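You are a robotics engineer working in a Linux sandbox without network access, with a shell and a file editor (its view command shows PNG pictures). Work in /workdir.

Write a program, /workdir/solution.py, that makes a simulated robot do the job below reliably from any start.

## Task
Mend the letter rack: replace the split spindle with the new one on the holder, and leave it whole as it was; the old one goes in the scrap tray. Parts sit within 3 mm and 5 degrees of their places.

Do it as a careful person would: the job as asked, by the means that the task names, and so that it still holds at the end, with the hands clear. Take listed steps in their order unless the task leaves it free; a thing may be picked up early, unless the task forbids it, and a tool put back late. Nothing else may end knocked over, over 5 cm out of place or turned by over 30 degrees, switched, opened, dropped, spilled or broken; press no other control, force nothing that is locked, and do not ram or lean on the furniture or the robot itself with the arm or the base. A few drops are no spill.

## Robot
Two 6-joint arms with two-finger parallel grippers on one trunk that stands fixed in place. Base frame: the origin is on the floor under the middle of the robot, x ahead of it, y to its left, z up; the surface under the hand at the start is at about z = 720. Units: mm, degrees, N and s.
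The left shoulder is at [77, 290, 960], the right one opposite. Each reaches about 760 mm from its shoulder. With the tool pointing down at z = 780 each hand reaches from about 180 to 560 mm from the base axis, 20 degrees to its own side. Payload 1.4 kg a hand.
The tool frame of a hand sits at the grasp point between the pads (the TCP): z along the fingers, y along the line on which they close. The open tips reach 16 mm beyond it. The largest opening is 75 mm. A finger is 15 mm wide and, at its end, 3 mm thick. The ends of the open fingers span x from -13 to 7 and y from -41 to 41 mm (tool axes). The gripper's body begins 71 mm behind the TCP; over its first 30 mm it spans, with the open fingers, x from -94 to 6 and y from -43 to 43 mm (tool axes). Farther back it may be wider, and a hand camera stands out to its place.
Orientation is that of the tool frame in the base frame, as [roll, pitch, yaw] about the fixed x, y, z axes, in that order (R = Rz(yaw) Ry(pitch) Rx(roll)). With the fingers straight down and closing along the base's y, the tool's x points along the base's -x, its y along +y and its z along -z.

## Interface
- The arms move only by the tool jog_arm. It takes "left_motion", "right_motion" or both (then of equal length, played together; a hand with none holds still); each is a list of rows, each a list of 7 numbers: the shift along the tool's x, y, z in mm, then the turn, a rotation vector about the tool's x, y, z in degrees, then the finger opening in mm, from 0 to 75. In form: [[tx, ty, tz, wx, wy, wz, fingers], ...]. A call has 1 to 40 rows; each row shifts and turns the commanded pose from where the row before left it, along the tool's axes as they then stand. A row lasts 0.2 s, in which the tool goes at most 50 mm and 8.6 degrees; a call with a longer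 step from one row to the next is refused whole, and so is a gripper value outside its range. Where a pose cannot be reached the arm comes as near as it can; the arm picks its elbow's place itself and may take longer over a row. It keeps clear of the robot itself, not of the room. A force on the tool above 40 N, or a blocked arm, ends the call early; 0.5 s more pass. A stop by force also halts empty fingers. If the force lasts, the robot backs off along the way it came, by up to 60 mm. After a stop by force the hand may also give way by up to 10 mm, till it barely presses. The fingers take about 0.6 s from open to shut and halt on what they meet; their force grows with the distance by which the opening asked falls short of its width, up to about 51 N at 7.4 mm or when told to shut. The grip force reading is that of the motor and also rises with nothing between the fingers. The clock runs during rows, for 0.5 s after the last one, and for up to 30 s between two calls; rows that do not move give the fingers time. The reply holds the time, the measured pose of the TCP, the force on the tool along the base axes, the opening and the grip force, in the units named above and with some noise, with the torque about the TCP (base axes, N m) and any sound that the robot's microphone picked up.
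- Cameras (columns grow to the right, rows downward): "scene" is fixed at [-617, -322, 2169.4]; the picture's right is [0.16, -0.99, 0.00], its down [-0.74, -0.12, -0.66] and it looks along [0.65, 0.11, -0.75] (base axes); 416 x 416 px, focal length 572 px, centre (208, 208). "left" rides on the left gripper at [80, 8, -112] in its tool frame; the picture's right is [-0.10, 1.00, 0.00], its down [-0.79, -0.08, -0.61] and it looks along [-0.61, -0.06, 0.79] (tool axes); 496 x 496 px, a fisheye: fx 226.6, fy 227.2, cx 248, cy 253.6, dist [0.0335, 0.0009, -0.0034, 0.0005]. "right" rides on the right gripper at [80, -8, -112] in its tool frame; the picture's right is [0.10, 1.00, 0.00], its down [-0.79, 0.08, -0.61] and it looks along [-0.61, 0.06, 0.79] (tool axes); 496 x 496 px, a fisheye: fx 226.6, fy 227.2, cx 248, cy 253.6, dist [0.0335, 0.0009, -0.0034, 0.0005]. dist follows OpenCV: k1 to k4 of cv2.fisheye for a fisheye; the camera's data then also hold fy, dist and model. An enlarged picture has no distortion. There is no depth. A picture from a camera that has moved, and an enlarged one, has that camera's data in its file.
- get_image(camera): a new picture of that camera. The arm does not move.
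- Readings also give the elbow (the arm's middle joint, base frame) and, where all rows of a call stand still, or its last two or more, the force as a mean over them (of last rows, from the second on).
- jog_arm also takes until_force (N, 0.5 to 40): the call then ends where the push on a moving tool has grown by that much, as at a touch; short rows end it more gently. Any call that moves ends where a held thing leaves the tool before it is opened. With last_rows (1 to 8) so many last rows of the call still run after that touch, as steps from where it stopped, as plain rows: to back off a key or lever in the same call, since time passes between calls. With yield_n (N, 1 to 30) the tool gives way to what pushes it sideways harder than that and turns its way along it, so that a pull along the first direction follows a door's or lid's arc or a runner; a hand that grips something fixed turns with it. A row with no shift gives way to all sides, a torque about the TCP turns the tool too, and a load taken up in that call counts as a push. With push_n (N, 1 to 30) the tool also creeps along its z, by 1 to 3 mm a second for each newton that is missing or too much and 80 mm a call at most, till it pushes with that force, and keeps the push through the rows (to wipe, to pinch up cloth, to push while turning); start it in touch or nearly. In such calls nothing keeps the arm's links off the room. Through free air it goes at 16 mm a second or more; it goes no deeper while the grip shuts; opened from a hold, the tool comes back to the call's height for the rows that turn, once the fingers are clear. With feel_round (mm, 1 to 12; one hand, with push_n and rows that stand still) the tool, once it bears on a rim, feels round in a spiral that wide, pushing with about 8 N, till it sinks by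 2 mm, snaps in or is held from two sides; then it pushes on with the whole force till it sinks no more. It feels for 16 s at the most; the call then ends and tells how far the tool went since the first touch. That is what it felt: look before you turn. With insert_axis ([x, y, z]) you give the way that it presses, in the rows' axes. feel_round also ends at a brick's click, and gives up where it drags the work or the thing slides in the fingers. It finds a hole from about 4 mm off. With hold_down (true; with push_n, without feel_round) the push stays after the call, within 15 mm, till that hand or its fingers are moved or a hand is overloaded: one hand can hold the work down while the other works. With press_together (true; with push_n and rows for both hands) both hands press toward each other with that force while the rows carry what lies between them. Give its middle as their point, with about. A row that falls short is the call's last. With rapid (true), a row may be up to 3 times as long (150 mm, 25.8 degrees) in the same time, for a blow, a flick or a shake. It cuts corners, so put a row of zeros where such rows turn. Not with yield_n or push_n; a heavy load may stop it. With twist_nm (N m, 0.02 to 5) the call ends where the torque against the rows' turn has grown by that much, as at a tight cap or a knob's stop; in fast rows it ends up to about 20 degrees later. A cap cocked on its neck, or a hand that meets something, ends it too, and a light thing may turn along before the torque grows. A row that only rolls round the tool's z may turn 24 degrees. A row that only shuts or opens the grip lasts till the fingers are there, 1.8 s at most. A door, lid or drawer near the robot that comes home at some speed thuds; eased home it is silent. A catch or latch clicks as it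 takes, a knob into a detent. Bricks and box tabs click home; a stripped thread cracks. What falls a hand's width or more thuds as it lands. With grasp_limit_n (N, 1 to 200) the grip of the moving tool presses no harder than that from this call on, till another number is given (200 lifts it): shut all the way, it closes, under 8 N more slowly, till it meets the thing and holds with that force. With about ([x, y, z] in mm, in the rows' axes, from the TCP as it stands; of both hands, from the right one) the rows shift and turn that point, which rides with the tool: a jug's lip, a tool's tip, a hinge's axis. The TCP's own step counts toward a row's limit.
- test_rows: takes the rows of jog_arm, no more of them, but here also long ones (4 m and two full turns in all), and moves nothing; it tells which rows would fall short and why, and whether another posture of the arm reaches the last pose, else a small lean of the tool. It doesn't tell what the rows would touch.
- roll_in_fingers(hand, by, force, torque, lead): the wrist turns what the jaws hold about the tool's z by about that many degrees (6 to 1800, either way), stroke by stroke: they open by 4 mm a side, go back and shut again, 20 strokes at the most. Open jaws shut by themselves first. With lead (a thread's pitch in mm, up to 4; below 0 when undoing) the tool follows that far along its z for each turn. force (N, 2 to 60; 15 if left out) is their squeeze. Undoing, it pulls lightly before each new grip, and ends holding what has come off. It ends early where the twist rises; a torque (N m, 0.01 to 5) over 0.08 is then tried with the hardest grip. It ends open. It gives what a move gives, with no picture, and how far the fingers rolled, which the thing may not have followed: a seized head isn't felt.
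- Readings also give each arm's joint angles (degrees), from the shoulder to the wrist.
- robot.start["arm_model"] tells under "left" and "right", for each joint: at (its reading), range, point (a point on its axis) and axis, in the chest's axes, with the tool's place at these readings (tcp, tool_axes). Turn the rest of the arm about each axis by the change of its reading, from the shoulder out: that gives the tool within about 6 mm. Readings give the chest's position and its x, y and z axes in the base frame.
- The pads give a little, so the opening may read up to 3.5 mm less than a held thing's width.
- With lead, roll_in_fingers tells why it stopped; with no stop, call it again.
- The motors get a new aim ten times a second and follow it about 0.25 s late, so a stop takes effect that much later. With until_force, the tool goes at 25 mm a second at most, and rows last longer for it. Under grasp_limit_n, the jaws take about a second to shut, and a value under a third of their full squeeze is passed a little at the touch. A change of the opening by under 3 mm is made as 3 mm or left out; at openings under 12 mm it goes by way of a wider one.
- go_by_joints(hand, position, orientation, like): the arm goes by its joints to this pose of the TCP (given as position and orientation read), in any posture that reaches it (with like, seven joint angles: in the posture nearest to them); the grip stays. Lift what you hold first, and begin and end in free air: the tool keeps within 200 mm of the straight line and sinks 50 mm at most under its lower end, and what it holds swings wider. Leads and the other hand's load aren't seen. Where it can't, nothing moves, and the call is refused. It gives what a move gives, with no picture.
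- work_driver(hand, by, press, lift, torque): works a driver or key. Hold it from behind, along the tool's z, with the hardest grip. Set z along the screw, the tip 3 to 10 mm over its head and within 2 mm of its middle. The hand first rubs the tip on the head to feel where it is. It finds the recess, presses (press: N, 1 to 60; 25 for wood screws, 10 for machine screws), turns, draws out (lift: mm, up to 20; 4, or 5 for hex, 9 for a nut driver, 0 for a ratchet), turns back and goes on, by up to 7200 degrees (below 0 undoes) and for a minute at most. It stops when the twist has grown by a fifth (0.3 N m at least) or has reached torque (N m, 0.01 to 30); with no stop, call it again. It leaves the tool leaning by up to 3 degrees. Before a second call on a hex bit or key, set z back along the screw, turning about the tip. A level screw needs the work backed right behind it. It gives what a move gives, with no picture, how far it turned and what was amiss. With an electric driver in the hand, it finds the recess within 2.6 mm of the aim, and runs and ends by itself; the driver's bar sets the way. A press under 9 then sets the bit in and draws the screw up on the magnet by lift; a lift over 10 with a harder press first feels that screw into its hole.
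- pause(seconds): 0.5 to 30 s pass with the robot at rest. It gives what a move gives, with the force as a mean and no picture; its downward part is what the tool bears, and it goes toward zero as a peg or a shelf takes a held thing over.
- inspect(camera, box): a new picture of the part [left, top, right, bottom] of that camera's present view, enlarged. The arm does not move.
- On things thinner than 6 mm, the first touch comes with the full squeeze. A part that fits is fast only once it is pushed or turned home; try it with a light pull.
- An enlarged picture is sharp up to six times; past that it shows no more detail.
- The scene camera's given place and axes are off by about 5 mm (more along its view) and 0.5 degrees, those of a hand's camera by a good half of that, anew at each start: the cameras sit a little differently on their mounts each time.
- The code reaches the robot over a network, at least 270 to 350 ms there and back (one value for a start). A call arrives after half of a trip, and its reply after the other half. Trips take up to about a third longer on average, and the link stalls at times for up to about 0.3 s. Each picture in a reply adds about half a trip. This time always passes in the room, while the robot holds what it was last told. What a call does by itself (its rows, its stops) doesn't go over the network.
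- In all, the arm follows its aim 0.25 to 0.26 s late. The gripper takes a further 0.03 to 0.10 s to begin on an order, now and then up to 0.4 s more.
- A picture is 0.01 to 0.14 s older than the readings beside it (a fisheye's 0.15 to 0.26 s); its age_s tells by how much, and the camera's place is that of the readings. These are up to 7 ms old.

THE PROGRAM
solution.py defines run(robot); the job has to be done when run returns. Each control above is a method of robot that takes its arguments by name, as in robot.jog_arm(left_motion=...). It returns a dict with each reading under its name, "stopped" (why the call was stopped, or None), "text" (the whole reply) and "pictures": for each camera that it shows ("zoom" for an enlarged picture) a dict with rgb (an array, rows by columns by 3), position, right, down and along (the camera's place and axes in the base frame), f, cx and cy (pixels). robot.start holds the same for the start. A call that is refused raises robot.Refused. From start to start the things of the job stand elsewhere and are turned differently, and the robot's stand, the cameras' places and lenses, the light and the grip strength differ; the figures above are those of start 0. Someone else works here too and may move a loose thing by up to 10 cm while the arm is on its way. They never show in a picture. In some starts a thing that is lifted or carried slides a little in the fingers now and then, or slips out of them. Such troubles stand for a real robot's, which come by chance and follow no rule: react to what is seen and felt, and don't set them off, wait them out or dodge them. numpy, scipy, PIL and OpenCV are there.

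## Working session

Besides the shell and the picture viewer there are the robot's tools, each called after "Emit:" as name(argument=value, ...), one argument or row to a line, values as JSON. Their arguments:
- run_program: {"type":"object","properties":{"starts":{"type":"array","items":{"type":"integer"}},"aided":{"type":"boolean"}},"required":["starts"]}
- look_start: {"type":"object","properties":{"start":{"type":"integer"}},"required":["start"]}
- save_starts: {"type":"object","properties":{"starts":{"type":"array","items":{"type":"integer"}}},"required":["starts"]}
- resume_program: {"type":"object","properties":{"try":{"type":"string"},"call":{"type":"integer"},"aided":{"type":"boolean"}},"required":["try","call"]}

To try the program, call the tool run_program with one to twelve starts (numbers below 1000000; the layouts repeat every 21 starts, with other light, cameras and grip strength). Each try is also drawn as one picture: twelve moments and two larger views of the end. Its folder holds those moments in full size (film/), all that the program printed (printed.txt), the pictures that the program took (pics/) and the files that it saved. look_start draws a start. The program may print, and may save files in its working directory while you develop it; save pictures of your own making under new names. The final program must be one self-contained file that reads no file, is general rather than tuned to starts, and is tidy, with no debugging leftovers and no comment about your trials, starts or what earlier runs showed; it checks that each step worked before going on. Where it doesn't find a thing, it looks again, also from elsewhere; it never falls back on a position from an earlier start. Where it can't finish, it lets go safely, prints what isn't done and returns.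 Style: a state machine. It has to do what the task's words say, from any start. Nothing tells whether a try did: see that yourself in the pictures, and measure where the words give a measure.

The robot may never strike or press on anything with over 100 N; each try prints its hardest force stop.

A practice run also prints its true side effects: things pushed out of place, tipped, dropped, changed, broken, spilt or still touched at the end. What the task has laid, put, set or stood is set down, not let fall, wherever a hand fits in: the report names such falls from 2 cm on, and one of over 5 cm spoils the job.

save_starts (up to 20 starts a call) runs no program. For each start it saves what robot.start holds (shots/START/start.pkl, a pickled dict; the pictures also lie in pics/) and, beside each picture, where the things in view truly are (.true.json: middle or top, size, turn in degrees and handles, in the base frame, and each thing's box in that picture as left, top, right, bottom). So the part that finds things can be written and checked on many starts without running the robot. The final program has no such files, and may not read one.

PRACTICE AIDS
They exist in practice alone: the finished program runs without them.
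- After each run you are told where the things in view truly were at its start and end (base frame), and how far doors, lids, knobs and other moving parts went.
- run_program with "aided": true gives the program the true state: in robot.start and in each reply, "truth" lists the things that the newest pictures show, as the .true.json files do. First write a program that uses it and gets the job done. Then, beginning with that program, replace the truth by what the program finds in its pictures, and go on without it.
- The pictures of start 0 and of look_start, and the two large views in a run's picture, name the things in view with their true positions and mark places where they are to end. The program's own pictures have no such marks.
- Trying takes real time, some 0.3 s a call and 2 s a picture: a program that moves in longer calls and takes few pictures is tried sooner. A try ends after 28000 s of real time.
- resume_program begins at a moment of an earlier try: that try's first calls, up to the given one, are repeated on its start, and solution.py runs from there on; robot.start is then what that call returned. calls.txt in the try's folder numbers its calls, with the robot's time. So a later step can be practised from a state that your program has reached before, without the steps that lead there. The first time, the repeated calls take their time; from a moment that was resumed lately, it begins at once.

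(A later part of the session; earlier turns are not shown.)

```bash
cd /workdir; cat src/10_geom.py src/20_solids.py src/25_kinematics.py src/30_models.py
```

```text
import enum
import functools
import itertools
import re

import cv2
import numpy as np
from scipy.spatial import ConvexHull
from scipy.spatial.distance import cdist
from scipy.spatial.transform import Rotation

# ----------------------------------------------------------------------------
# Poses: 4 x 4 matrices, millimetres and degrees
# ----------------------------------------------------------------------------

UP = np.array([0.0, 0.0, 1.0])


def rot(vector):
    """Rotation matrix of a rotation vector."""
    return cv2.Rodrigues(np.radians(np.asarray(vector, float)))[0]


def rotvec(matrix):
    return np.degrees(Rotation.from_matrix(matrix[..., :3, :3]).as_rotvec())


def nearest_rotation(axes):
    return Rotation.from_matrix(np.array(axes, float).T).as_matrix()


def pose(point=(0, 0, 0), rotation=None):
    T = np.eye(4)
    T[:3, 3] = point
    if rotation is not None:
        T[:3, :3] = rotation
    return T


def turned(vector):
    return pose(rotation=rot(vector))


def flat_poses(spots, yaws, z):
    """Level poses at height z, for every spot (x, y) with every yaw."""
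    poses = np.tile([pose([0, 0, z], rot([0, 0, yaw])) for yaw in yaws], (len(spots), 1, 1, 1))
    poses[..., :2, 3] = np.asarray(spots)[:, None]
    return poses.reshape(-1, 4, 4)


def grid(xs, ys):
    return np.stack(np.meshgrid(xs, ys, indexing="ij"), -1).reshape(-1, 2).astype(float)


def inverse(T):
    return pose(-T[:3, :3].T @ T[:3, 3], T[:3, :3].T)


def apply(T, points):
    """Points moved by one pose, or by each of a stack of poses."""
    points = np.asarray(points, float)
    shift = T[..., None, :3, 3] if points.ndim > 1 else T[..., :3, 3]
    return points @ np.swapaxes(T[..., :3, :3], -1, -2) + shift


def shifted(T, shift):
    return pose(shift) @ T


def norm(vectors):
    return np.sqrt(np.einsum("...i,...i", vectors, vectors))


def unit(vectors):
    return vectors / np.maximum(norm(vectors)[..., None], 1e-9)


def turn_between(A, B):
    """The angle between the orientations of poses."""
    return np.degrees(np.arccos(np.clip(((A[..., :3, :3] * B[..., :3, :3]).sum((-1, -2)) - 1) / 2, -1, 1)))


def between(A, B, part):
    """The pose that lies some part of the way from A to B."""
    return pose(A[:3, 3] + part * (B - A)[:3, 3], rot(part * rotvec(B @ inverse(A))) @ A[:3, :3])


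def line(A, B, count):
    """That many evenly spaced poses after A, the last of them B."""
    return np.array([between(A, B, part) for part in np.arange(1, count + 1) / count])


def heading(vector):
    return float(np.degrees(np.arctan2(vector[1], vector[0])))


def lean(T):
    """Angle between a pose's z axis and the vertical."""
    return float(np.degrees(np.arccos(np.clip(T[2, 2], -1, 1))))


def turn_onto(a, b):
    """The smallest rotation that takes direction a to direction b."""
    axis = np.cross(a, b)
    return rot(unit(axis) * np.degrees(np.arctan2(norm(axis), a @ b)))


class Frame:
    """A pose that may ride on another one."""

    def __init__(self, local=None, parent=None):
        self.local = np.eye(4) if local is None else local
        self.parent = parent

    @property
    def world(self):
        return self.local if self.parent is None else self.parent.world @ self.local

    @property
    def point(self):
        return self.world[:3, 3]

    def state(self):
        return self.local

    def adjust(self, state, change):
        """Sets the frame to an earlier state, changed along and about its parent's axes."""
        self.local = pose(state[:3, 3] + change[:3], rot(change[3:]) @ state[:3, :3])

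    def ride_on(self, parent):
        world = self.world
        self.parent = parent
        self.local = world if parent is None else inverse(parent.world) @ world


# ----------------------------------------------------------------------------
# Solids, for seeing and for keeping clear
# ----------------------------------------------------------------------------

TABLE, DARK, PALE, GREY, RED, PAPER, WALL, WORN = range(8)


class Block:
    """The convex hull of some corners."""

    def __init__(self, corners, colour):
        corners = np.asarray(corners, float)
        hull = ConvexHull(corners)
        self.colour = colour
        self.planes = np.unique(hull.equations.round(6), axis=0)
        edges = []
        for i, neighbours in enumerate(hull.neighbors):
            for j in neighbours[neighbours > i]:
                if hull.equations[i, :3] @ hull.equations[j, :3] < 0.9999:
                    ends = corners[np.intersect1d(hull.simplices[i], hull.simplices[j])]
                    edges.append((ends, hull.equations[[i, j]]))
        self.edges = np.array([ends for ends, _ in edges])
        self.sides = np.array([sides for _, sides in edges])
        self.cloud = np.unique(np.concatenate(
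            [np.linspace(a, b, 2 + int(norm(b - a) / 60)) for a, b in self.edges]).round(3), axis=0)

    @classmethod
    def box(cls, xs, ys, zs, colour):
        return cls(list(itertools.product(xs, ys, zs)), colour)

    def hit(self, eye, rays):
        """Distance along each ray to the surface, infinite for a miss."""
        rate = rays @ self.planes[:, :3].T
        reach = -(self.planes[:, :3] @ eye + self.planes[:, 3]) / np.where(rate == 0, 1e-12, rate)
        enter = np.where(rate < 0, reach, -np.inf).max(1)
        leave = np.where(rate >= 0, reach, np.inf).min(1)
        return np.where((enter < leave) & (enter > 0), enter, np.inf)

    def outline(self, eye):
        """Line pieces that may show as edges from the eye."""
        facing = self.sides[..., :3] @ eye + self.sides[..., 3] > 0
        sharp = (self.sides[:, 0, :3] * self.sides[:, 1, :3]).sum(1) < 0.5
        return self.edges[facing.any(1) & (sharp | ~facing.all(1))]

    def distance(self, points):
        return (points @ self.planes[:, :3].T + self.planes[:, 3]).max(-1)


class Turned:
    """A solid of revolution about z, from (height, radius) pairs, moved along x."""

    def __init__(self, profile, colour, x=0.0):
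        self.z, self.r = np.array(profile, float).T
        self.colour = colour
        self.origin = np.array([x, 0.0, 0.0])
        rising = np.diff(self.z) > 0
        self.cones = np.array([self.z[:-1], self.z[1:], self.r[:-1], self.r[1:]])[:, rising]
        self.hull = np.array([[self.z[0]], [self.z[-1]], [self.r.max()], [self.r.max()]])
        self.slopes = np.r_[np.pi / 2, np.arctan2(np.diff(self.r), np.diff(self.z)), -np.pi / 2]
        turn = np.radians(np.arange(0, 361, 15))
        rims = np.stack([np.outer(self.r, np.cos(turn)), np.outer(self.r, np.sin(turn)),
                         np.outer(self.z, np.ones_like(turn))], -1)
        self.rims = np.stack([rims[:, :-1], rims[:, 1:]], 2)
        cloud = np.array([(x + r * np.cos(a), r * np.sin(a), z) for z, r in profile for a in turn[:-1:3]])
        self.cloud = cloud[ConvexHull(cloud).vertices]

    @staticmethod
    def _hit_cones(cones, eye, rays):
        z0, z1, r0, r1 = cones
        rise = np.where(rays[:, 2:] == 0, 1e-12, rays[:, 2:])
        low, high = np.sort([(z0 - eye[2]) / rise, (z1 - eye[2]) / rise], axis=0)
        slope = (r1 - r0) / (z1 - z0)
        radius = r0 + slope * (eye[2] - z0)
        a = (rays[:, :2] ** 2).sum(1)[:, None] - (slope * rise) ** 2
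        b = (rays[:, :2] @ eye[:2])[:, None] - radius * slope * rise
        c = eye[:2] @ eye[:2] - radius ** 2
        square = b * b - a * c
        side = c / (np.sqrt(np.maximum(square, 0)) - b + 1e-12)
        t = np.where((square > 0) & (side >= low) & (side <= high), side, np.inf)
        t = np.where((a * low + 2 * b) * low + c <= 0, low, t)
        return np.where(t > 0, t, np.inf).min(1)

    def hit(self, eye, rays):
        eye = eye - self.origin
        t = self._hit_cones(self.hull, eye, rays)
        near = np.isfinite(t)
        t[near] = self._hit_cones(self.cones, eye, rays[near])
        return t

    def outline(self, eye):
        eye = eye - self.origin
        z0, z1, r0, r1 = self.cones
        cosine = (r0 + (r1 - r0) / (z1 - z0) * (eye[2] - z0)) / max(norm(eye[:2]), 1e-6)
        middles = self.rims.mean(2)
        sight = eye - middles
        outward = (sight * unit(middles * [1, 1, 0])).sum(-1)
        below, above = (outward * np.cos(slope[:, None]) > sight[..., 2] * np.sin(slope[:, None])
                        for slope in (self.slopes[:-1], self.slopes[1:]))
        bend = -np.diff(self.slopes)[:, None]
        pieces = [self.rims[(bend > 0) & (below != above) | (bend > 0.4) & below]]
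        for sign in (1, -1):
            turn = np.arctan2(eye[1], eye[0]) + sign * np.arccos(np.clip(cosine, -1, 1))
            ends = [np.stack([r * np.cos(turn), r * np.sin(turn), z], 1) for z, r in ((z0, r0), (z1, r1))]
            pieces.append(np.stack(ends, 1)[np.abs(cosine) < 1])
        return np.concatenate(pieces) + self.origin

    def distance(self, points):
        points = points - self.origin
        out = norm(points[..., :2]) - np.interp(points[..., 2], self.z, self.r)
        over = np.maximum(self.z[0] - points[..., 2], points[..., 2] - self.z[-1])
        return np.where((out > 0) & (over > 0), np.hypot(out, over), np.maximum(out, over))


class Body(Frame):
    """A rigid thing made of solids."""

    def __init__(self, name, solids, local=None, parent=None):
        super().__init__(local, parent)
        self.name = name
        self.solids = solids
        self.colour = solids[0].colour
        self.cloud = np.concatenate([solid.cloud for solid in solids])
        self.box = np.array([self.cloud.min(0), self.cloud.max(0)])
        self.centre, self.size = self.box.mean(0), norm(self.box[1] - self.box[0])

    @property
    def middle(self):
        return apply(self.world, self.centre)

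    def distance(self, points):
        points = apply(inverse(self.world), points)
        return np.min([solid.distance(points) for solid in self.solids], axis=0)


# ----------------------------------------------------------------------------
# The arms' kinematics
# ----------------------------------------------------------------------------

SIDES = {"left": 1, "right": -1}
JOINTS = [0, 1, 3, 4, 5, 6]
STIFFNESS = np.array([80, 80, 80, 10, 10, 10]) * 1e3 * np.pi / 180  # N mm per degree
MOST_LEAD = 24.0  # degrees by which a joint's aim may lead it
MOST_FORCE = 34.0


def hand_rotation(azimuth, tilt, roll=0.0):
    """Fingers leaning from straight down by tilt towards azimuth; they close level when roll is 0."""
    return rot([0, 0, azimuth]) @ rot([0, -tilt, 0]) @ np.diag([-1.0, 1, -1]) @ rot([0, 0, roll])


class Arm:
    """Forward and inverse kinematics, from the robot's own description of an arm."""

    def __init__(self, start, name):
        model = start["arm_model"][name]
        chest = pose(start["chest position"], np.array(start["chest axes"]).T)
        self.side = SIDES[name]
        self.at = np.array(model["at"])[JOINTS]
        self.limits = np.array(model["range"])[JOINTS]
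        points = apply(chest, np.array(model["point"])[JOINTS])
        axes = unit(np.array(model["axis"])[JOINTS]) @ chest[:3, :3].T
        self.screws = np.zeros((6, 4, 4))
        self.screws[:, :3, :3] = np.cross(np.eye(3), axes[:, None])
        self.screws[:, :3, 3] = np.cross(points, axes)
        self.tool = chest @ pose(model["tcp"], nearest_rotation(model["tool_axes"]))
        square = [0, 0, 90, 90, 90, 0]
        points = np.array([apply(T, point) for T, point in zip(self._links(square), points)])
        self.base = np.r_[points[0, :2], points[1, 2]]
        self.offset = points[1, 0] - points[0, 0]
        self.upper = points[2, 2] - points[1, 2]
        self.fore = (points[3] - points[2])[[0, 2]]
        self.link = points[3, 2] - points[4, 2]
        self.wrist = apply(inverse(self.forward(square)), np.r_[points[5, :2], points[4, 2]])

    def _links(self, angles):
        turns = np.moveaxis(np.radians(angles - self.at), -1, 0)[..., None, None]
        return list(itertools.accumulate((np.eye(4) + np.sin(turn) * screw + (1 - np.cos(turn)) * (screw @ screw)
                                          for turn, screw in zip(turns, self.screws)), np.matmul))

    def forward(self, angles):
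        return self._links(angles)[-1] @ self.tool

    def solve(self, T, errors=0.0):
        """Joint readings for poses, the least room to a joint's end (below 0: out of reach), and the
        places of the elbow, the two wrist joints and the wrist's motor."""
        R = T[..., :3, :3]
        wrist = T[..., :3, 3] + R @ self.wrist - self.base
        out = unit(wrist * [1, 1, 0])
        fingers = R[..., 2]
        pitch = np.arctan2((fingers * out).sum(-1), -fingers[..., 2])
        aside = np.arcsin(np.clip((fingers * np.cross(UP, out)).sum(-1), -1, 1))
        far = norm(wrist[..., :2]) - self.offset - self.link * np.sin(pitch)
        high = wrist[..., 2] + self.link * np.cos(pitch)
        fore = norm(self.fore)
        cosine = (far ** 2 + high ** 2 - self.upper ** 2 - fore ** 2) / (2 * self.upper * fore)
        bend = np.arccos(np.clip(cosine, -1, 1))
        shoulder = np.arctan2(far, high) - np.arctan2(fore * np.sin(bend), self.upper + fore * np.cos(bend))
        elbow = bend + np.arctan2(self.fore[1], self.fore[0])
        axis = out * np.cos(pitch)[..., None] + UP * np.sin(pitch)[..., None]
        roll = np.arctan2((R[..., 1] * axis).sum(-1), -(R[..., 0] * axis).sum(-1))
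        angles = np.degrees(np.stack([
            -self.side * np.arctan2(out[..., 1], out[..., 0]), shoulder, elbow,
            np.pi - pitch - shoulder - elbow, np.pi / 2 + self.side * aside, -self.side * roll], -1)) - errors
        room = np.minimum(angles - self.limits[:, 0], self.limits[:, 1] - angles).min(-1)
        room = np.minimum(room, (np.degrees(bend) - 14) / 2 - 100 * np.maximum(cosine - 1, 0))
        spots = [(self.upper * np.sin(shoulder), self.upper * np.cos(shoulder)), (far, high)]
        joints = [out * (self.offset + a)[..., None] + UP * b[..., None] for a, b in spots]
        return angles, room, np.stack([*joints, wrist, wrist + 62 * axis], -2) + self.base

    def give(self, angles, point, force):
        """How far the joints' aims must lead for the hand to push with a force at a point of the tool."""
        moved = apply(self.forward(angles[..., None, :] + 0.01 * np.eye(7, 6)), point)
        return (moved[..., :6, :] - moved[..., 6:, :]) @ force / np.radians(0.01) / STIFFNESS

    def strength(self, T, way):
        """How hard the fingertips can push upwards (way 1) or downwards (way -1) at poses."""
        angles = self.solve(T)[0]
        lead = self.give(angles, [0, 0, 12], way * UP)
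        room = np.where(lead > 0, self.limits[:, 1] - angles, angles - self.limits[:, 0]) - 3
        return np.minimum((np.minimum(room, MOST_LEAD) / np.maximum(np.abs(lead), 1e-6)).min(-1), MOST_FORCE)


# ----------------------------------------------------------------------------
# The things of the job. The rack's origin is on the table under its middle
# spindle, with x along the rail and y towards the back board.
# ----------------------------------------------------------------------------

TABLE_Z = 720.0
PITCH = 37.0
POST_X = 74.0
RACK_END = 92.4
SPINDLE_FOOT = 6.0
RAIL_FOOT, RAIL_TOP = 78.0, 90.0
FINIAL_FOOT = 90.2
HOLDER_FOOT = 10.0
TRAY_FLOOR = 4.0
BALL_Z, BALL_R = 15.1, 10.5

HALF_SPINDLE = [(0, 2.4), (3, 4), (12, 4), (12, 6.5), (15, 6.5), (17, 4.6), (21, 7.2), (25, 4.6), (38, 7.25)]
SPINDLE = HALF_SPINDLE + [(42, 7.5)] + [(84 - z, r) for z, r in HALF_SPINDLE[::-1]]
POST = [(z + SPINDLE_FOOT, r) for z, r in SPINDLE[3:-2]] + [(100, 4), (102, 2.8)]
FINIAL = [(0, 8.2), (2.4, 8.8), (6.3, 6.7)] + [
    (BALL_Z + BALL_R * np.sin(a), BALL_R * np.cos(a)) for a in np.radians(np.linspace(-45, 90, 10))]
ALL_ROUND = flat_poses([(0, 0)], range(0, 360, 15), 0)

# How far a thing may be off from where it is taken to be: mm along and degrees about x, y and z.
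STEADY, FLAT, ASKEW = (2, 2, 0, 0, 0, 2), (5, 5, 0, 0, 0, 5), (5, 5, 5, 6, 6, 5)


class Thing(Body):
    """Something on the table. rests lists how it can lie: a pose, and the yaw after which it looks alike."""

    def __init__(self, name, solids, rests, margin=0.0):
        super().__init__(name, solids)
        self.rests = rests
        self.margin = margin
        self.known = False
        self.spread = STEADY

    @property
    def root(self):
        """The thing that this one sits in, or itself."""
        return self.parent if isinstance(self.parent, Thing) else self

    def sit(self, host, seat):
        self.parent, self.local, self.known = host, seat, True


def upright(period):
    return [(np.eye(4), period)]


def make_rack():
    board = [(x, 103.5 - 19.6 * (x / 84.8) ** 2) for x in np.linspace(-84.8, 84.8, 13)]
    board += [(-84.8, 17.6), (84.8, 17.6)]
    return Thing("rack", [Block.box((-RACK_END, RACK_END), (-15.5, 72), (0, 17.6), DARK),
                          Block([(x, y, z) for x, z in board for y in (57.7, 67.2)], DARK),
                          Turned(POST, DARK, -POST_X), Turned(POST, DARK, POST_X)], upright(360))


def make_holder():
    return Thing("holder", [Block.box((-29.75, 29.75), (-29.75, 29.75), (0, 21.8), PALE)], upright(90))


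def make_tray():
    x, y = 74.5, 59.3
    walls = [((-x, x), (side * y, side * (y - 3))) for side in (1, -1)]
    walls += [((side * x, side * (x - 3)), (-y, y)) for side in (1, -1)]
    floor = Block.box((1 - x, x - 1), (1 - y, y - 1), (0, TRAY_FLOOR), RED)
    return Thing("tray", [floor] + [Block.box(xs, ys, (TRAY_FLOOR, 21.3), RED) for xs, ys in walls], upright(180))


def make_leaflet():
    board, foot = [(-96, 0), (-92, 0), (55, 265), (58, 263)], [(-92, 0), (96, 0), (96, 3), (-90, 3)]
    solids = [Block([(x, y, z) for x in (-210, 210) for y, z in section], PAPER) for section in (board, foot)]
    return Thing("leaflet", solids, upright(360), margin=15.0)


def grasp_pose(point, rotation, pad):
    """The tool pose that has its point pad at a point."""
    return pose(np.array(point) - rotation @ pad, rotation)


class Part(Thing):
    """Something to be handled.

    grasps are (cost, tool pose) in the part's frame, lays (cost, pose) in which it may be let go on a floor,
    symmetries the poses in which it is the same, and depth how far it slides into its seat.
    """

    def __init__(self, name, solids, rests, grasps, lays, symmetries, depth):
        super().__init__(name, solids, rests)
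        self.grasps, self.symmetries, self.depth = grasps, symmetries, depth
        self.lays = [(cost, self.resting(rotation)) for cost, rotation in lays]
        self.rests = [(self.resting(rotation), period) for rotation, period in rests]
        self.hand, self.origin = None, None
        self.spread = FLAT
        size = self.box[1] - self.box[0]
        self.axis = size.argmax()
        reach = np.eye(3)[self.axis] * (size.max() - size[1]) / 2
        centres = np.linspace(self.centre - reach, self.centre + reach, 2 + int(size.max() / 10))
        self.spheres = np.c_[centres, np.full(len(centres), size[1] / 2)]

    def resting(self, rotation):
        """The pose, so turned, in which the part touches the floor with its middle over the origin."""
        middle = rotation @ self.centre
        return pose([-middle[0], -middle[1], -(self.cloud @ rotation[2]).min()], rotation)

    def seen_from(self, grasp):
        """The part's outermost points in the tool frame of a grasp."""
        return apply(inverse(grasp), self.cloud)

    def laid(self, spots, costs):
        """The poses, with their costs, in which the part may be let go at some level poses."""
        poses = np.concatenate([spots @ lay for _, lay in self.lays])
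        costs = np.concatenate([costs + cost for cost, _ in self.lays])
        return (poses[:, None] @ self.symmetries).reshape(-1, 4, 4), np.repeat(costs, len(self.symmetries))


def make_finial():
    grasps = [((tilt / 50) ** 2 + abs(aside) / 40 + 0.4 * (20 < tilt < 50),
               grasp_pose([0, 0, BALL_Z], hand_rotation(0, tilt) @ rot([aside, 0, 0]), [-2.5, 0, 8.5]))
              for tilt in range(-24, 100, 12) for aside in (-10, 0, 10)]
    rests = [(np.eye(3), 0), (rot([0, 82.3, 0]), 360)]
    return Part("finial", [Turned(FINIAL, PALE)], rests, grasps, [(0, np.eye(3))], ALL_ROUND, depth=12)


def make_spindle(name, colour):
    grips = [(0.0, 63, [-2, 0, 8.5]), (0.3, 63, [-1, 0, 11]), (0.4, 77, [-2, 0, 9])]
    grasps = [(cost + ((tilt - 25) / 50) ** 2, grasp_pose([0, 0, height], hand_rotation(0, tilt), pad))
              for tilt in range(-20, 100, 10) for cost, height, pad in grips]
    lays = [((slope / 25) ** 2, rot([0, 90 - slope, 0])) for slope in (0, 15, 25, 35)]
    symmetries = np.concatenate([ALL_ROUND, pose([0, 0, 84], rot([0, 180, 0])) @ ALL_ROUND])
    return Part(name, [Turned(SPINDLE, colour)], [(lays[0][1], 180)], grasps, lays, symmetries, depth=12)


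def make_rail():
    """If the rail lies on its side, it is taken by its faces and let go tipped over, so that it settles flat."""
    grasps = [((tilt / 45) ** 2 + abs(x) / 80 + (abs(x) > 50),
               grasp_pose([x, 0, 2.5], hand_rotation(0, tilt), [-4.8 if tilt < 0 else 6.4, 0, 16]))
              for tilt in range(-20, 60, 10) for x in (-82, -45, -25, -5, 15, 35, 72)]
    on_side = pose([0, 0, 6], rot([-90, 0, 0]))
    grasps += [(cost + 2, on_side @ shifted(grasp, [0, 0, -1.5])) for cost, grasp in grasps]
    rests = [(np.eye(3), 180), (rot([90, 0, 0]), 360)]
    lays = [(0, np.eye(3)), (3, rot([40, 0, 0]))]
    return Part("rail", [Block.box((-88.9, 88.9), (-9.85, 9.85), (0.1, 11.85), DARK)], rests,
                grasps, lays, flat_poses([(0, 0)], (0, 180), 0), depth=24)


# ----------------------------------------------------------------------------
# The robot's own shape
# ----------------------------------------------------------------------------

# A finger's sections: z, the x of its back, and the y of its inner and outer face.
FINGER = np.array([(-54, -71, 4, 26.2), (-15, -33.3, 1.3, 9.2), (-5, -24.2, 0.5, 6.4), (3, -17, 0, 5.1),
                   (16, -4.8, 0, 2.8)])
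FINGER_FRONT = 6.4


def finger_solids(side):
    rings = [[(x, side * y, z) for x in (FINGER_FRONT, back) for y in faces] for z, back, *faces in FINGER]
    return [Block(a + b, GREY) for a, b in zip(rings, rings[1:])]


def palm_solids():
    """The gripper behind its fingers: carriage and motor."""
    return [Block.box((-92, FINGER_FRONT), (-45, 45), (-82, -53), GREY),
            Block.box((-76, -14), (-30, 30), (-200, -82), GREY)]


def make_beam():
    return Thing("beam", [Block.box((-100, 155), (-420, 420), (820, 880), GREY)], [], margin=10.0)


@functools.lru_cache
def tool_spheres(opening, side):
    """Spheres (x, y, z, radius) that fill a hand, the more amply the farther they are from its tips."""
    spheres = []
    for z in (14.6, 10, 4, -3, -11, -20, -31, -44):
        back, inner, outer = (np.interp(z, FINGER[:, 0], column) for column in FINGER.T[1:])
        radius, y = (outer - inner) / 2, (opening + inner + outer) / 2
        count = 2 + int((FINGER_FRONT - back) / (2 * radius + 6))
        spheres += [(x, sign * y, z, radius + (14.6 - z) / 20) for sign in (1, -1)
                    for x in np.linspace(back + radius, FINGER_FRONT - radius, count)]
    spheres += [(x, y, -77, 26) for x, y in grid((-76, -44, -12), (-27, 0, 27))]
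    spheres += [(-44, 0, z, 38) for z in (-110, -140)]
    spheres += [(x, 8 * side, -118, radius) for x, radius in ((5, 15), (30, 15), (55, 15), (82, 24))]
    return np.array(spheres)
```

```bash
cd /workdir; cat src/40_vision.py src/45_search.py src/60_hand.py
```

```text
# ----------------------------------------------------------------------------
# Seeing: colours, and fitting the solids' outlines to pictures
# ----------------------------------------------------------------------------

# Colour, then mean and spread of log(red / green), log(blue / green) and log(brightness).
PALETTE = [
    (TABLE, (-0.30, -0.03, 4.5), (0.09, 0.09, 0.45)),
    (TABLE, (-0.30, 0.12, 3.8), (0.10, 0.10, 0.35)),
    (DARK, (0.40, -0.22, 3.8), (0.14, 0.13, 0.55)),
    (PALE, (0.12, -0.33, 4.8), (0.08, 0.14, 0.45)),
    (GREY, (0.0, 0.02, 3.8), (0.07, 0.08, 0.55)),
    (RED, (0.95, -0.10, 4.3), (0.25, 0.15, 0.45)),
    (PAPER, (0.03, -0.03, 5.2), (0.05, 0.07, 0.30)),
    (WALL, (0.12, -0.70, 4.7), (0.07, 0.15, 0.45)),
]


def colour_shares(rgb):
    """How likely each pixel is to show each colour. Worn wood looks like several of them."""
    logs = np.log(rgb + 2.0)
    features = np.stack([logs[..., 0] - logs[..., 1], logs[..., 2] - logs[..., 1], logs.mean(-1)], -1)
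    shares = np.zeros(rgb.shape[:-1] + (WORN + 1,), np.float32)
    for colour, mean, spread in PALETTE:
        off = (((features - np.float32(mean)) / np.float32(spread)) ** 2).sum(-1)
        shares[..., colour] += (1 + off / 8) ** -5.5 / np.prod(spread)
    shares /= shares.sum(-1, keepdims=True)
    shares[..., WORN] = shares[..., GREY] + shares[..., PAPER] + shares[..., PALE] / 2
    return shares


def picture_pose(picture):
    return pose(picture["position"], nearest_rotation([picture["right"], picture["down"], picture["along"]]))


class View:
    """A picture with its lens, taken from a camera frame."""

    def __init__(self, picture, camera):
        self.camera = camera
        self.rgb = cv2.GaussianBlur(np.float32(picture["rgb"]), (0, 0), 0.7)
        self.size = self.rgb.shape[0]
        self.focal = np.array([picture["f"], picture.get("fy", picture["f"])])
        self.centre = np.array([picture["cx"], picture["cy"]]) - 0.5
        self.dist = picture["dist"] if picture.get("model") == "fisheye" else None
        self._shares = None

    @property
    def shares(self):
        if self._shares is None:
            self._shares = colour_shares(self.rgb)
        return self._shares

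    def _bend(self, angle):
        return angle * np.polyval([*self.dist[::-1], 1], angle * angle)

    def pixels(self, points):
        """Where points of the base frame show."""
        points = apply(inverse(self.camera.world), points)
        if self.dist is None:
            flat = points[..., :2] / np.maximum(points[..., 2:], 1e-3)
        else:
            angle = np.arctan2(norm(points[..., :2]), points[..., 2])
            flat = unit(points[..., :2]) * self._bend(np.minimum(angle, 1.5))[..., None]
        return flat * self.focal + self.centre

    def rays(self, pixels):
        flat = (pixels - self.centre) / self.focal
        if self.dist is None:
            rays = unit(np.concatenate([flat, np.ones_like(flat[..., :1])], -1))
        else:
            angles = np.linspace(0, 1.6, 200)
            angle = np.interp(norm(flat), self._bend(angles), angles)[..., None]
            rays = np.concatenate([unit(flat) * np.sin(angle), np.cos(angle)], -1)
        return rays @ self.camera.world[:3, :3].T

    def inside(self, pixels, margin=2.0):
        ok = ((pixels > margin) & (pixels < self.size - 1 - margin)).all(-1)
        if self.dist is not None:
            ok &= norm(pixels - self.centre) < 0.52 * self.size - margin
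        return ok

    def cast(self, bodies, pixels):
        """Depth, body index and colour of the nearest solid at each pixel (-1: none)."""
        rays = self.rays(pixels)
        depth = np.full(len(rays), np.inf)
        owner, colour = np.full(len(rays), -1), np.full(len(rays), -1)
        for index, body in enumerate(bodies):
            back = inverse(body.world)
            eye, local = apply(back, self.camera.point), rays @ back[:3, :3].T
            for solid in body.solids:
                t = solid.hit(eye, local)
                nearer = t < depth
                depth[nearer], owner[nearer], colour[nearer] = t[nearer], index, solid.colour
        return depth, owner, colour

    def open_pixels(self, hiding):
        """A mask of the pixels that the lens shows and the hiding bodies leave open."""
        mask = np.uint8(self.inside(grid(range(self.size), range(self.size))).reshape(self.size, -1))
        for body in hiding:
            for solid in body.solids:
                points = apply(body.world, solid.cloud)
                if apply(inverse(self.camera.world), points)[:, 2].min() > 0:
                    cv2.fillConvexPoly(mask, cv2.convexHull(np.int32(self.pixels(points))), 0)
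        return mask

    def sample(self, pixels):
        pixels = np.float32(pixels)
        return cv2.remap(self.rgb, pixels[..., 0], pixels[..., 1], cv2.INTER_LINEAR,
                         borderMode=cv2.BORDER_REPLICATE)


class Edges:
    """Points along the visible outline of a body, and the picture's edges near them."""

    SPACING = 3.0

    def __init__(self, view, body, bodies):
        self.view, self.body = view, body
        eye = apply(inverse(body.world), view.camera.point)
        pieces = np.concatenate([solid.outline(eye) for solid in body.solids])
        ends = view.pixels(apply(body.world, pieces))
        run = np.r_[0, np.cumsum(np.minimum(norm(ends[:, 1] - ends[:, 0]), 3 * view.size))]
        spots = np.arange(self.SPACING / 2, run[-1], self.SPACING)
        index = np.searchsorted(run, spots) - 1
        along = pieces[index, 1] - pieces[index, 0]
        points = pieces[index, 0] + along * ((spots - run[index]) / np.diff(run)[index])[:, None]
        world = apply(body.world, points)
        pixels = view.pixels(world)
        seen = view.inside(pixels, 4)
        points, world, pixels, along = points[seen], world[seen], pixels[seen], along[seen]
        tangent = unit(view.pixels(apply(body.world, points + 0.05 * unit(along))) - pixels)
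        normal = np.stack([tangent[:, 1], -tangent[:, 0]], 1)
        hits = view.cast(bodies, np.concatenate([pixels - 0.4 * normal, pixels + 0.4 * normal]))
        depth, owner, colour = (values.reshape(2, -1) for values in hits)
        distance = norm(world - view.camera.point)
        slack = 1.0 + 12 * np.sqrt(distance / view.focal[0]) / 3
        own = (owner == bodies.index(body)) & (np.abs(depth - distance) < slack)
        keep = own.any(0) & (depth.min(0) > distance - slack)
        if isinstance(body.solids[0], Turned):
            keep &= ~own.all(0)
        self.points, self.pixels, self.normal = points[keep], pixels[keep], normal[keep]
        self.colours = colour[:, keep]
        self.scale = view.focal[0] / distance[keep]
        self.clear = self.colours[0] != self.colours[1]
        self.found, self.weight = self.pixels, np.zeros(len(self.points))

    def search(self, reach):
        """Looks up to reach mm across the outline for an edge with the right colours beside it."""
        if not len(self.points):
            return
        reach = np.maximum(reach * self.scale, 2.0)
        half = int(min(reach.max(), 70)) + 6
        steps = np.arange(-half, half + 1)
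        spots = self.pixels[:, None] + steps[:, None] * self.normal[:, None]
        tangent = self.normal[:, None, ::-1] * [1, -1]
        rgb = sum(self.view.sample(spots + k * tangent) for k in (-1, 0, 1)) / 3
        shares = colour_shares(rgb)
        rows = np.arange(len(spots))
        own = [shares[rows, :, colour] for colour in self.colours]
        sides = [np.where(self.colours[k][:, None] < 0, (1 - own[1 - k] + shares[..., TABLE]) / 2, own[k])
                 for k in (0, 1)]
        before = (sides[0][:, :-8] + sides[0][:, 1:-7] + sides[0][:, 2:-6]) / 3
        after = (sides[1][:, 6:-2] + sides[1][:, 7:-1] + sides[1][:, 8:]) / 3
        slope = norm(rgb[:, 2:] - rgb[:, :-2])
        left, step, right = slope[:, 2:-4], slope[:, 3:-3], slope[:, 4:-2]
        steps = steps[4:-4]
        merit = np.sqrt(before * after) * step ** 2 / (step ** 2 + 12.0 ** 2)
        merit *= (step >= left) & (step > right) & self.view.inside(spots[:, 4:-4])
        best = (merit * np.maximum(1.2 - (steps / reach[:, None]) ** 2, 0)).argmax(1)
        left, step, right, merit = (values[rows, best] for values in (left, step, right, merit))
        offset = steps[best] + 0.5 * (left - right) / np.minimum(left - 2 * step + right, -1e-6)
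        merit[(np.abs(offset) > 1.1 * reach) | (merit < 0.1)] = 0
        self.found = self.pixels + self.normal * np.where(merit > 0, offset, 0)[:, None]
        self.weight = merit * np.where(self.clear, 1.0, 0.3)

    def misses(self):
        """Distances from the outline to the edges found, in pixels."""
        return ((self.view.pixels(apply(self.body.world, self.points)) - self.found) * self.normal).sum(1)

    def agreeing(self):
        return self.clear & (self.weight > 0) & (np.abs(self.misses()) < np.maximum(1.0, 0.6 * self.scale))


class Fit:
    """Moves frames until the outlines of bodies lie on the pictures' edges.

    free maps each frame to how far off it may be: mm along and degrees about its parent's axes.
    """

    def __init__(self, free):
        self.start = {frame: frame.state() for frame in free}
        self.free = {frame: np.array(spread, float) for frame, spread in free.items()}
        self.values = np.zeros(sum(np.count_nonzero(spread) for spread in self.free.values()))
        self.edges = []

    def follow(self, views, bodies, hiding, reach):
        """Follows the edges up to reach mm away. Things in hiding only cover the bodies."""
        reaches = [reach]
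        while reaches[-1] > 1.2:
            reaches.append(reaches[-1] * 0.6)
        for reach in [reach] + reaches + reaches[-1:]:
            self.edges = [Edges(view, body, [*bodies, *hiding]) for view in views for body in bodies]
            self.edges = [edges for edges in self.edges if len(edges.points)]
            for edges in self.edges:
                edges.search(reach)
            if self.edges:
                self._solve(reach)
        return self

    def match(self, edges):
        """Brings the outlines to edges that earlier fits have found, however far off they are."""
        self.edges = edges
        for reach in (200, 100, 50, 20, 10, 5):
            self._solve(reach)

    def undo(self):
        self._place(0 * self.values)

    def redo(self):
        self._place(self.values)

    def _place(self, values):
        used = 0
        for frame, spread in self.free.items():
            change, count = np.zeros(len(spread)), np.count_nonzero(spread)
            change[spread > 0] = values[used:used + count] * spread[spread > 0]
            frame.adjust(self.start[frame], change)
            used += count

    def _misses(self, values):
        self._place(values)
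        return np.concatenate([edges.misses() for edges in self.edges])

    def _solve(self, reach):
        weight = np.concatenate([edges.weight for edges in self.edges])
        scale = np.concatenate([edges.scale for edges in self.edges])
        noise = np.hypot(1.5, 0.6 * scale) * max(1.0, reach / 2)
        misses = self._misses(self.values)
        identity = np.eye(len(self.values))
        slopes = np.stack([self._misses(self.values + 1e-3 * row) - misses for row in identity], 1) / 1e-3
        change = np.zeros(len(self.values))
        for width in np.geomspace(0.6, 0.2, 10):
            off = (misses + slopes @ change) / np.maximum(width * reach * scale, 0.6)
            weighted = slopes.T * (weight / noise ** 2 / (1 + off ** 2) ** 2)
            change = -np.linalg.solve(weighted @ slopes + identity, weighted @ misses + self.values)
        self.values = self.values + change
        self._place(self.values)

    def support(self, *bodies):
        """How many points of the bodies' outlines the pictures confirm, and how many they should show."""
        own = [edges for edges in self.edges if edges.body in bodies]
        return sum(edges.agreeing().sum() for edges in own), sum(edges.clear.sum() for edges in own)

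    def share(self, *bodies):
        """The confirmed share of the bodies' outlines; small where little of them shows."""
        confirmed, shown = self.support(*bodies)
        return confirmed / (shown + 4)


class Search:
    """Finds poses in which a group of bodies covers a patch of its colour on the table."""

    CANVAS = 72

    def __init__(self, view, bodies, hiding):
        self.view = view
        root, colour = inverse(bodies[0].world), bodies[0].colour
        self.clouds = [apply(root @ body.world, solid.cloud)
                       for body in bodies for solid in body.solids if solid.colour == colour]
        grounds = [TABLE, RED, DARK] if colour in (PALE, WORN) else [TABLE]
        hiding = [body for body in hiding if body.colour not in grounds]
        self.odds = (view.shares[..., colour] - view.shares[..., grounds].sum(-1)) * view.open_pixels(hiding)

    def _mean_odds(self, poses, points):
        pixels = np.clip(self.view.pixels(apply(poses, points)).round(), 0, self.view.size - 1).astype(int)
        return self.odds[pixels[..., 1], pixels[..., 0]].mean(-1)

    def contrast(self, poses):
        """How much more the silhouette has of the colour than the band round it, up to 2."""
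        pixels = self.view.pixels(apply(poses, np.concatenate(self.clouds))).clip(-3000, 3000)
        cuts = np.cumsum([len(cloud) for cloud in self.clouds])[:-1]
        shape, scores = (self.CANVAS, self.CANVAS), []
        for spots in pixels:
            low, high = spots.min(0), spots.max(0)
            scale = 0.8 * self.CANVAS / max((high - low).max(), 1.0)
            shift = self.CANVAS / 2 - scale * (low + high) / 2
            odds = cv2.warpAffine(self.odds, np.c_[scale * np.eye(2), shift], shape)
            inside = np.zeros(shape, np.uint8)
            for corners in np.split(np.int32(16 * (spots * scale + shift)), cuts):
                cv2.fillConvexPoly(inside, cv2.convexHull(corners), 1, shift=4)
            band = cv2.dilate(inside, np.ones((11, 11))) - inside
            scores.append(cv2.mean(odds, inside)[0] - cv2.mean(odds, band)[0])
        return np.array(scores)

    def _climb(self, T, step, turn):
        for _ in range(14):
            moves = [(x * step, y * step, 0) for x, y in grid((-1, 0, 1), (-1, 0, 1))]
            poses = [shifted(T, move) for move in moves]
            poses += [pose(T[:3, 3], rot([0, 0, yaw]) @ T[:3, :3]) for yaw in (-turn, turn) if turn]
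            scores = self.contrast(np.array(poses))
            if scores.max() <= scores[4]:
                step, turn = step / 2, turn / 2
            T = poses[scores.argmax()]
        return scores.max(), T

    def find(self, rest, period, area):
        """The best few poses within an area, for bodies that lie as in rest and look alike after a period."""
        cloud = apply(rest, np.concatenate(self.clouds))
        low, high = cloud.min(0), cloud.max(0)
        step = np.sqrt(np.prod((high - low)[:2])) / 5
        spots = grid(*(np.arange(a, b, step) for a, b in area))
        cores = np.concatenate([(3 * part[::max(len(part) // 8, 1)] + part.mean(0)) / 4 for part in self.clouds])
        centres = np.array([part.mean(0) for part in self.clouds]) if self.clouds[1:] else cores
        poses = (flat_poses(spots, [yaw], TABLE_Z) @ rest for yaw in range(0, max(period, 1), 15))
        poses = np.concatenate([some[self._mean_odds(some, centres) > 0.05] for some in poses])
        if not len(poses):
            return []
        around = [(x, y, 0) for x, y in grid(*np.linspace(low - step, high + step, 3).T[:2])]
        around = apply(inverse(rest), np.delete(around, 4, 0))
        merit = self._mean_odds(poses, cores) - self._mean_odds(poses, around)
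        poses = poses[np.argsort(-merit)[:400]]
        picked = []
        for T in poses[np.argsort(-self.contrast(poses))]:
            if all(norm(apply(T, self.clouds[0]) - apply(other, self.clouds[0])).mean() > 3 * step
                   for other in picked):
                picked.append(T)
            if len(picked) == 3:
                break
        if period:
            middle = apply(picked[0] @ inverse(rest), (low + high) / 2)
            picked.append(pose(middle) @ turned([0, 0, period / 2]) @ pose(-middle) @ picked[0])
        found = [self._climb(T, step / 2, 8.0 * (period > 0)) for T in picked]
        return [T for contrast, T in found if contrast > max(0.3, max(best for best, _ in found) - 0.5)]


# ----------------------------------------------------------------------------
# A hand: where it truly is, what it holds and what it has been told
# ----------------------------------------------------------------------------

PADS = (-2, 0, 8)
LEAST_GAP = 3.0
NO_LOAD = np.zeros((0, 3))

# Where the left hand overlooks the table from: x, y and azimuth. The right hand mirrors it.
LOOKOUTS = [(320, 140, 0), (300, 320, 0), (420, 110, -25), (300, 300, 30), (230, 120, -10)]
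LOOKOUT_Z = 1060

# Spheres round an arm, as blends of its elbow, two wrist joints and wrist motor, with their radii.
ARM_SPHERES = np.array([(1, 0, 0, 0, 60), (0.75, 0.25, 0, 0, 65), (0.5, 0.5, 0, 0, 58), (0.25, 0.75, 0, 0, 50),
                        (0, 1, 0, 0, 48), (0, 0, 1, 0, 44), (0, 0, 0, 1, 46)])


class Hand(Frame):
    """The true tool frame: the readings, corrected by joint errors that the pictures reveal."""

    def __init__(self, start, name):
        super().__init__()
        self.name = name
        self.arm = Arm(start, name)
        self.errors, self.calibrated = np.zeros(6), False
        self.mount = Frame(None, self)
        self.grip = Frame(pose(PADS), self)
        self.held = None
        self.fingers = [Body("finger", finger_solids(side), None, self) for side in (1, -1)]
        self.palm = Body("palm", palm_solids(), None, self)
        self.take(start)
        self.command, self.opening = self.read, 75
        self.camera = Frame(inverse(self.read) @ picture_pose(start["pictures"][name]), self.mount)
        self.lens = View(start["pictures"][name], self.camera)
        Fit({self.mount: (3, 3, 3, 0, 0, 0)}).follow([self.lens], self.fingers, [self.palm], 6)
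        self.home = self.lookout(*LOOKOUTS[1])

    def lookout(self, x, y, azimuth):
        return pose([x, y * self.arm.side, LOOKOUT_Z], hand_rotation(azimuth * self.arm.side, 30))

    def take(self, reply):
        """Takes over the readings of a reply."""
        rotation = Rotation.from_euler("xyz", reply[self.name + "_orientation"], degrees=True)
        self.read = pose(reply[self.name + "_position"], rotation.as_matrix())
        self.angles = np.array(reply[self.name + "_joint angles"])[JOINTS]
        self.gap = reply[self.name + "_finger_gap"]
        for side, finger in zip((1, -1), self.fingers):
            finger.local = pose([0, side * self.gap / 2, 0])
        self._origin = self.read @ inverse(self.arm.forward(self.angles))
        self.adjust(self.errors, 0.0)

    def state(self):
        return self.errors

    def adjust(self, state, change):
        self.errors = state + change
        self.local = self._origin @ self.arm.forward(self.angles + self.errors)

    @property
    def spread(self):
        """How far each joint's error may be off, in degrees."""
        return [0.7] * 6 if self.calibrated else [1.2, 0.8, 0.8, 2.0, 2.5, 2.5]

    @property
    def bodies(self):
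        return [*self.fingers, self.palm]

    @property
    def load(self):
        """The outermost points of the held part, in the tool frame."""
        return self.held.seen_from(inverse(self.held.world) @ self.world) if self.held else NO_LOAD

    @property
    def lag(self):
        """How far the hand stands above its command."""
        return self.read[2, 3] - self.command[2, 3]

    def spheres(self, poses, opening, loaded=False):
        """Centres and radii of spheres that fill the hand and arm at each pose."""
        own = tool_spheres(round(opening), self.arm.side)
        if loaded and self.held:
            in_hand = inverse(self.world) @ self.held.world
            own = np.r_[own, np.c_[apply(in_hand, self.held.spheres[:, :3]), self.held.spheres[:, 3]]]
        arm = ARM_SPHERES[:, :4] @ self.arm.solve(poses)[2]
        return np.concatenate([apply(poses, own[:, :3]), arm], -2), np.r_[own[:, 3], ARM_SPHERES[:, 4]]

    def hold(self, part):
        self.held, part.hand = part, self
        self.grip.local = pose(PADS)
        part.ride_on(self.grip)

    def let_go(self):
        part, self.held = self.held, None
        part.hand = None
        part.ride_on(None)
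        return part

    def carrying(self, place):
        """The hand's pose that brings the held part to a place."""
        return place @ inverse(self.held.world) @ self.world

    def commands(self, poses):
        """The commands that bring the hand truly to the poses."""
        return self.arm.forward(self.arm.solve(poses, self.errors)[0].clip(*(self.arm.limits + [1.5, -1.5]).T))

    def room(self, poses):
        """The least room that the poses leave to a joint's end."""
        return self.arm.solve(poses, self.errors)[1]

    def rows(self, commands):
        """Rows of jog_arm that lead through the commanded poses."""
        steps = [inverse(a) @ b for a, b in zip([self.command, *commands], commands)]
        return [[*step[:3, 3].tolist(), *rotvec(step).tolist(), float(self.opening)] for step in steps]
```

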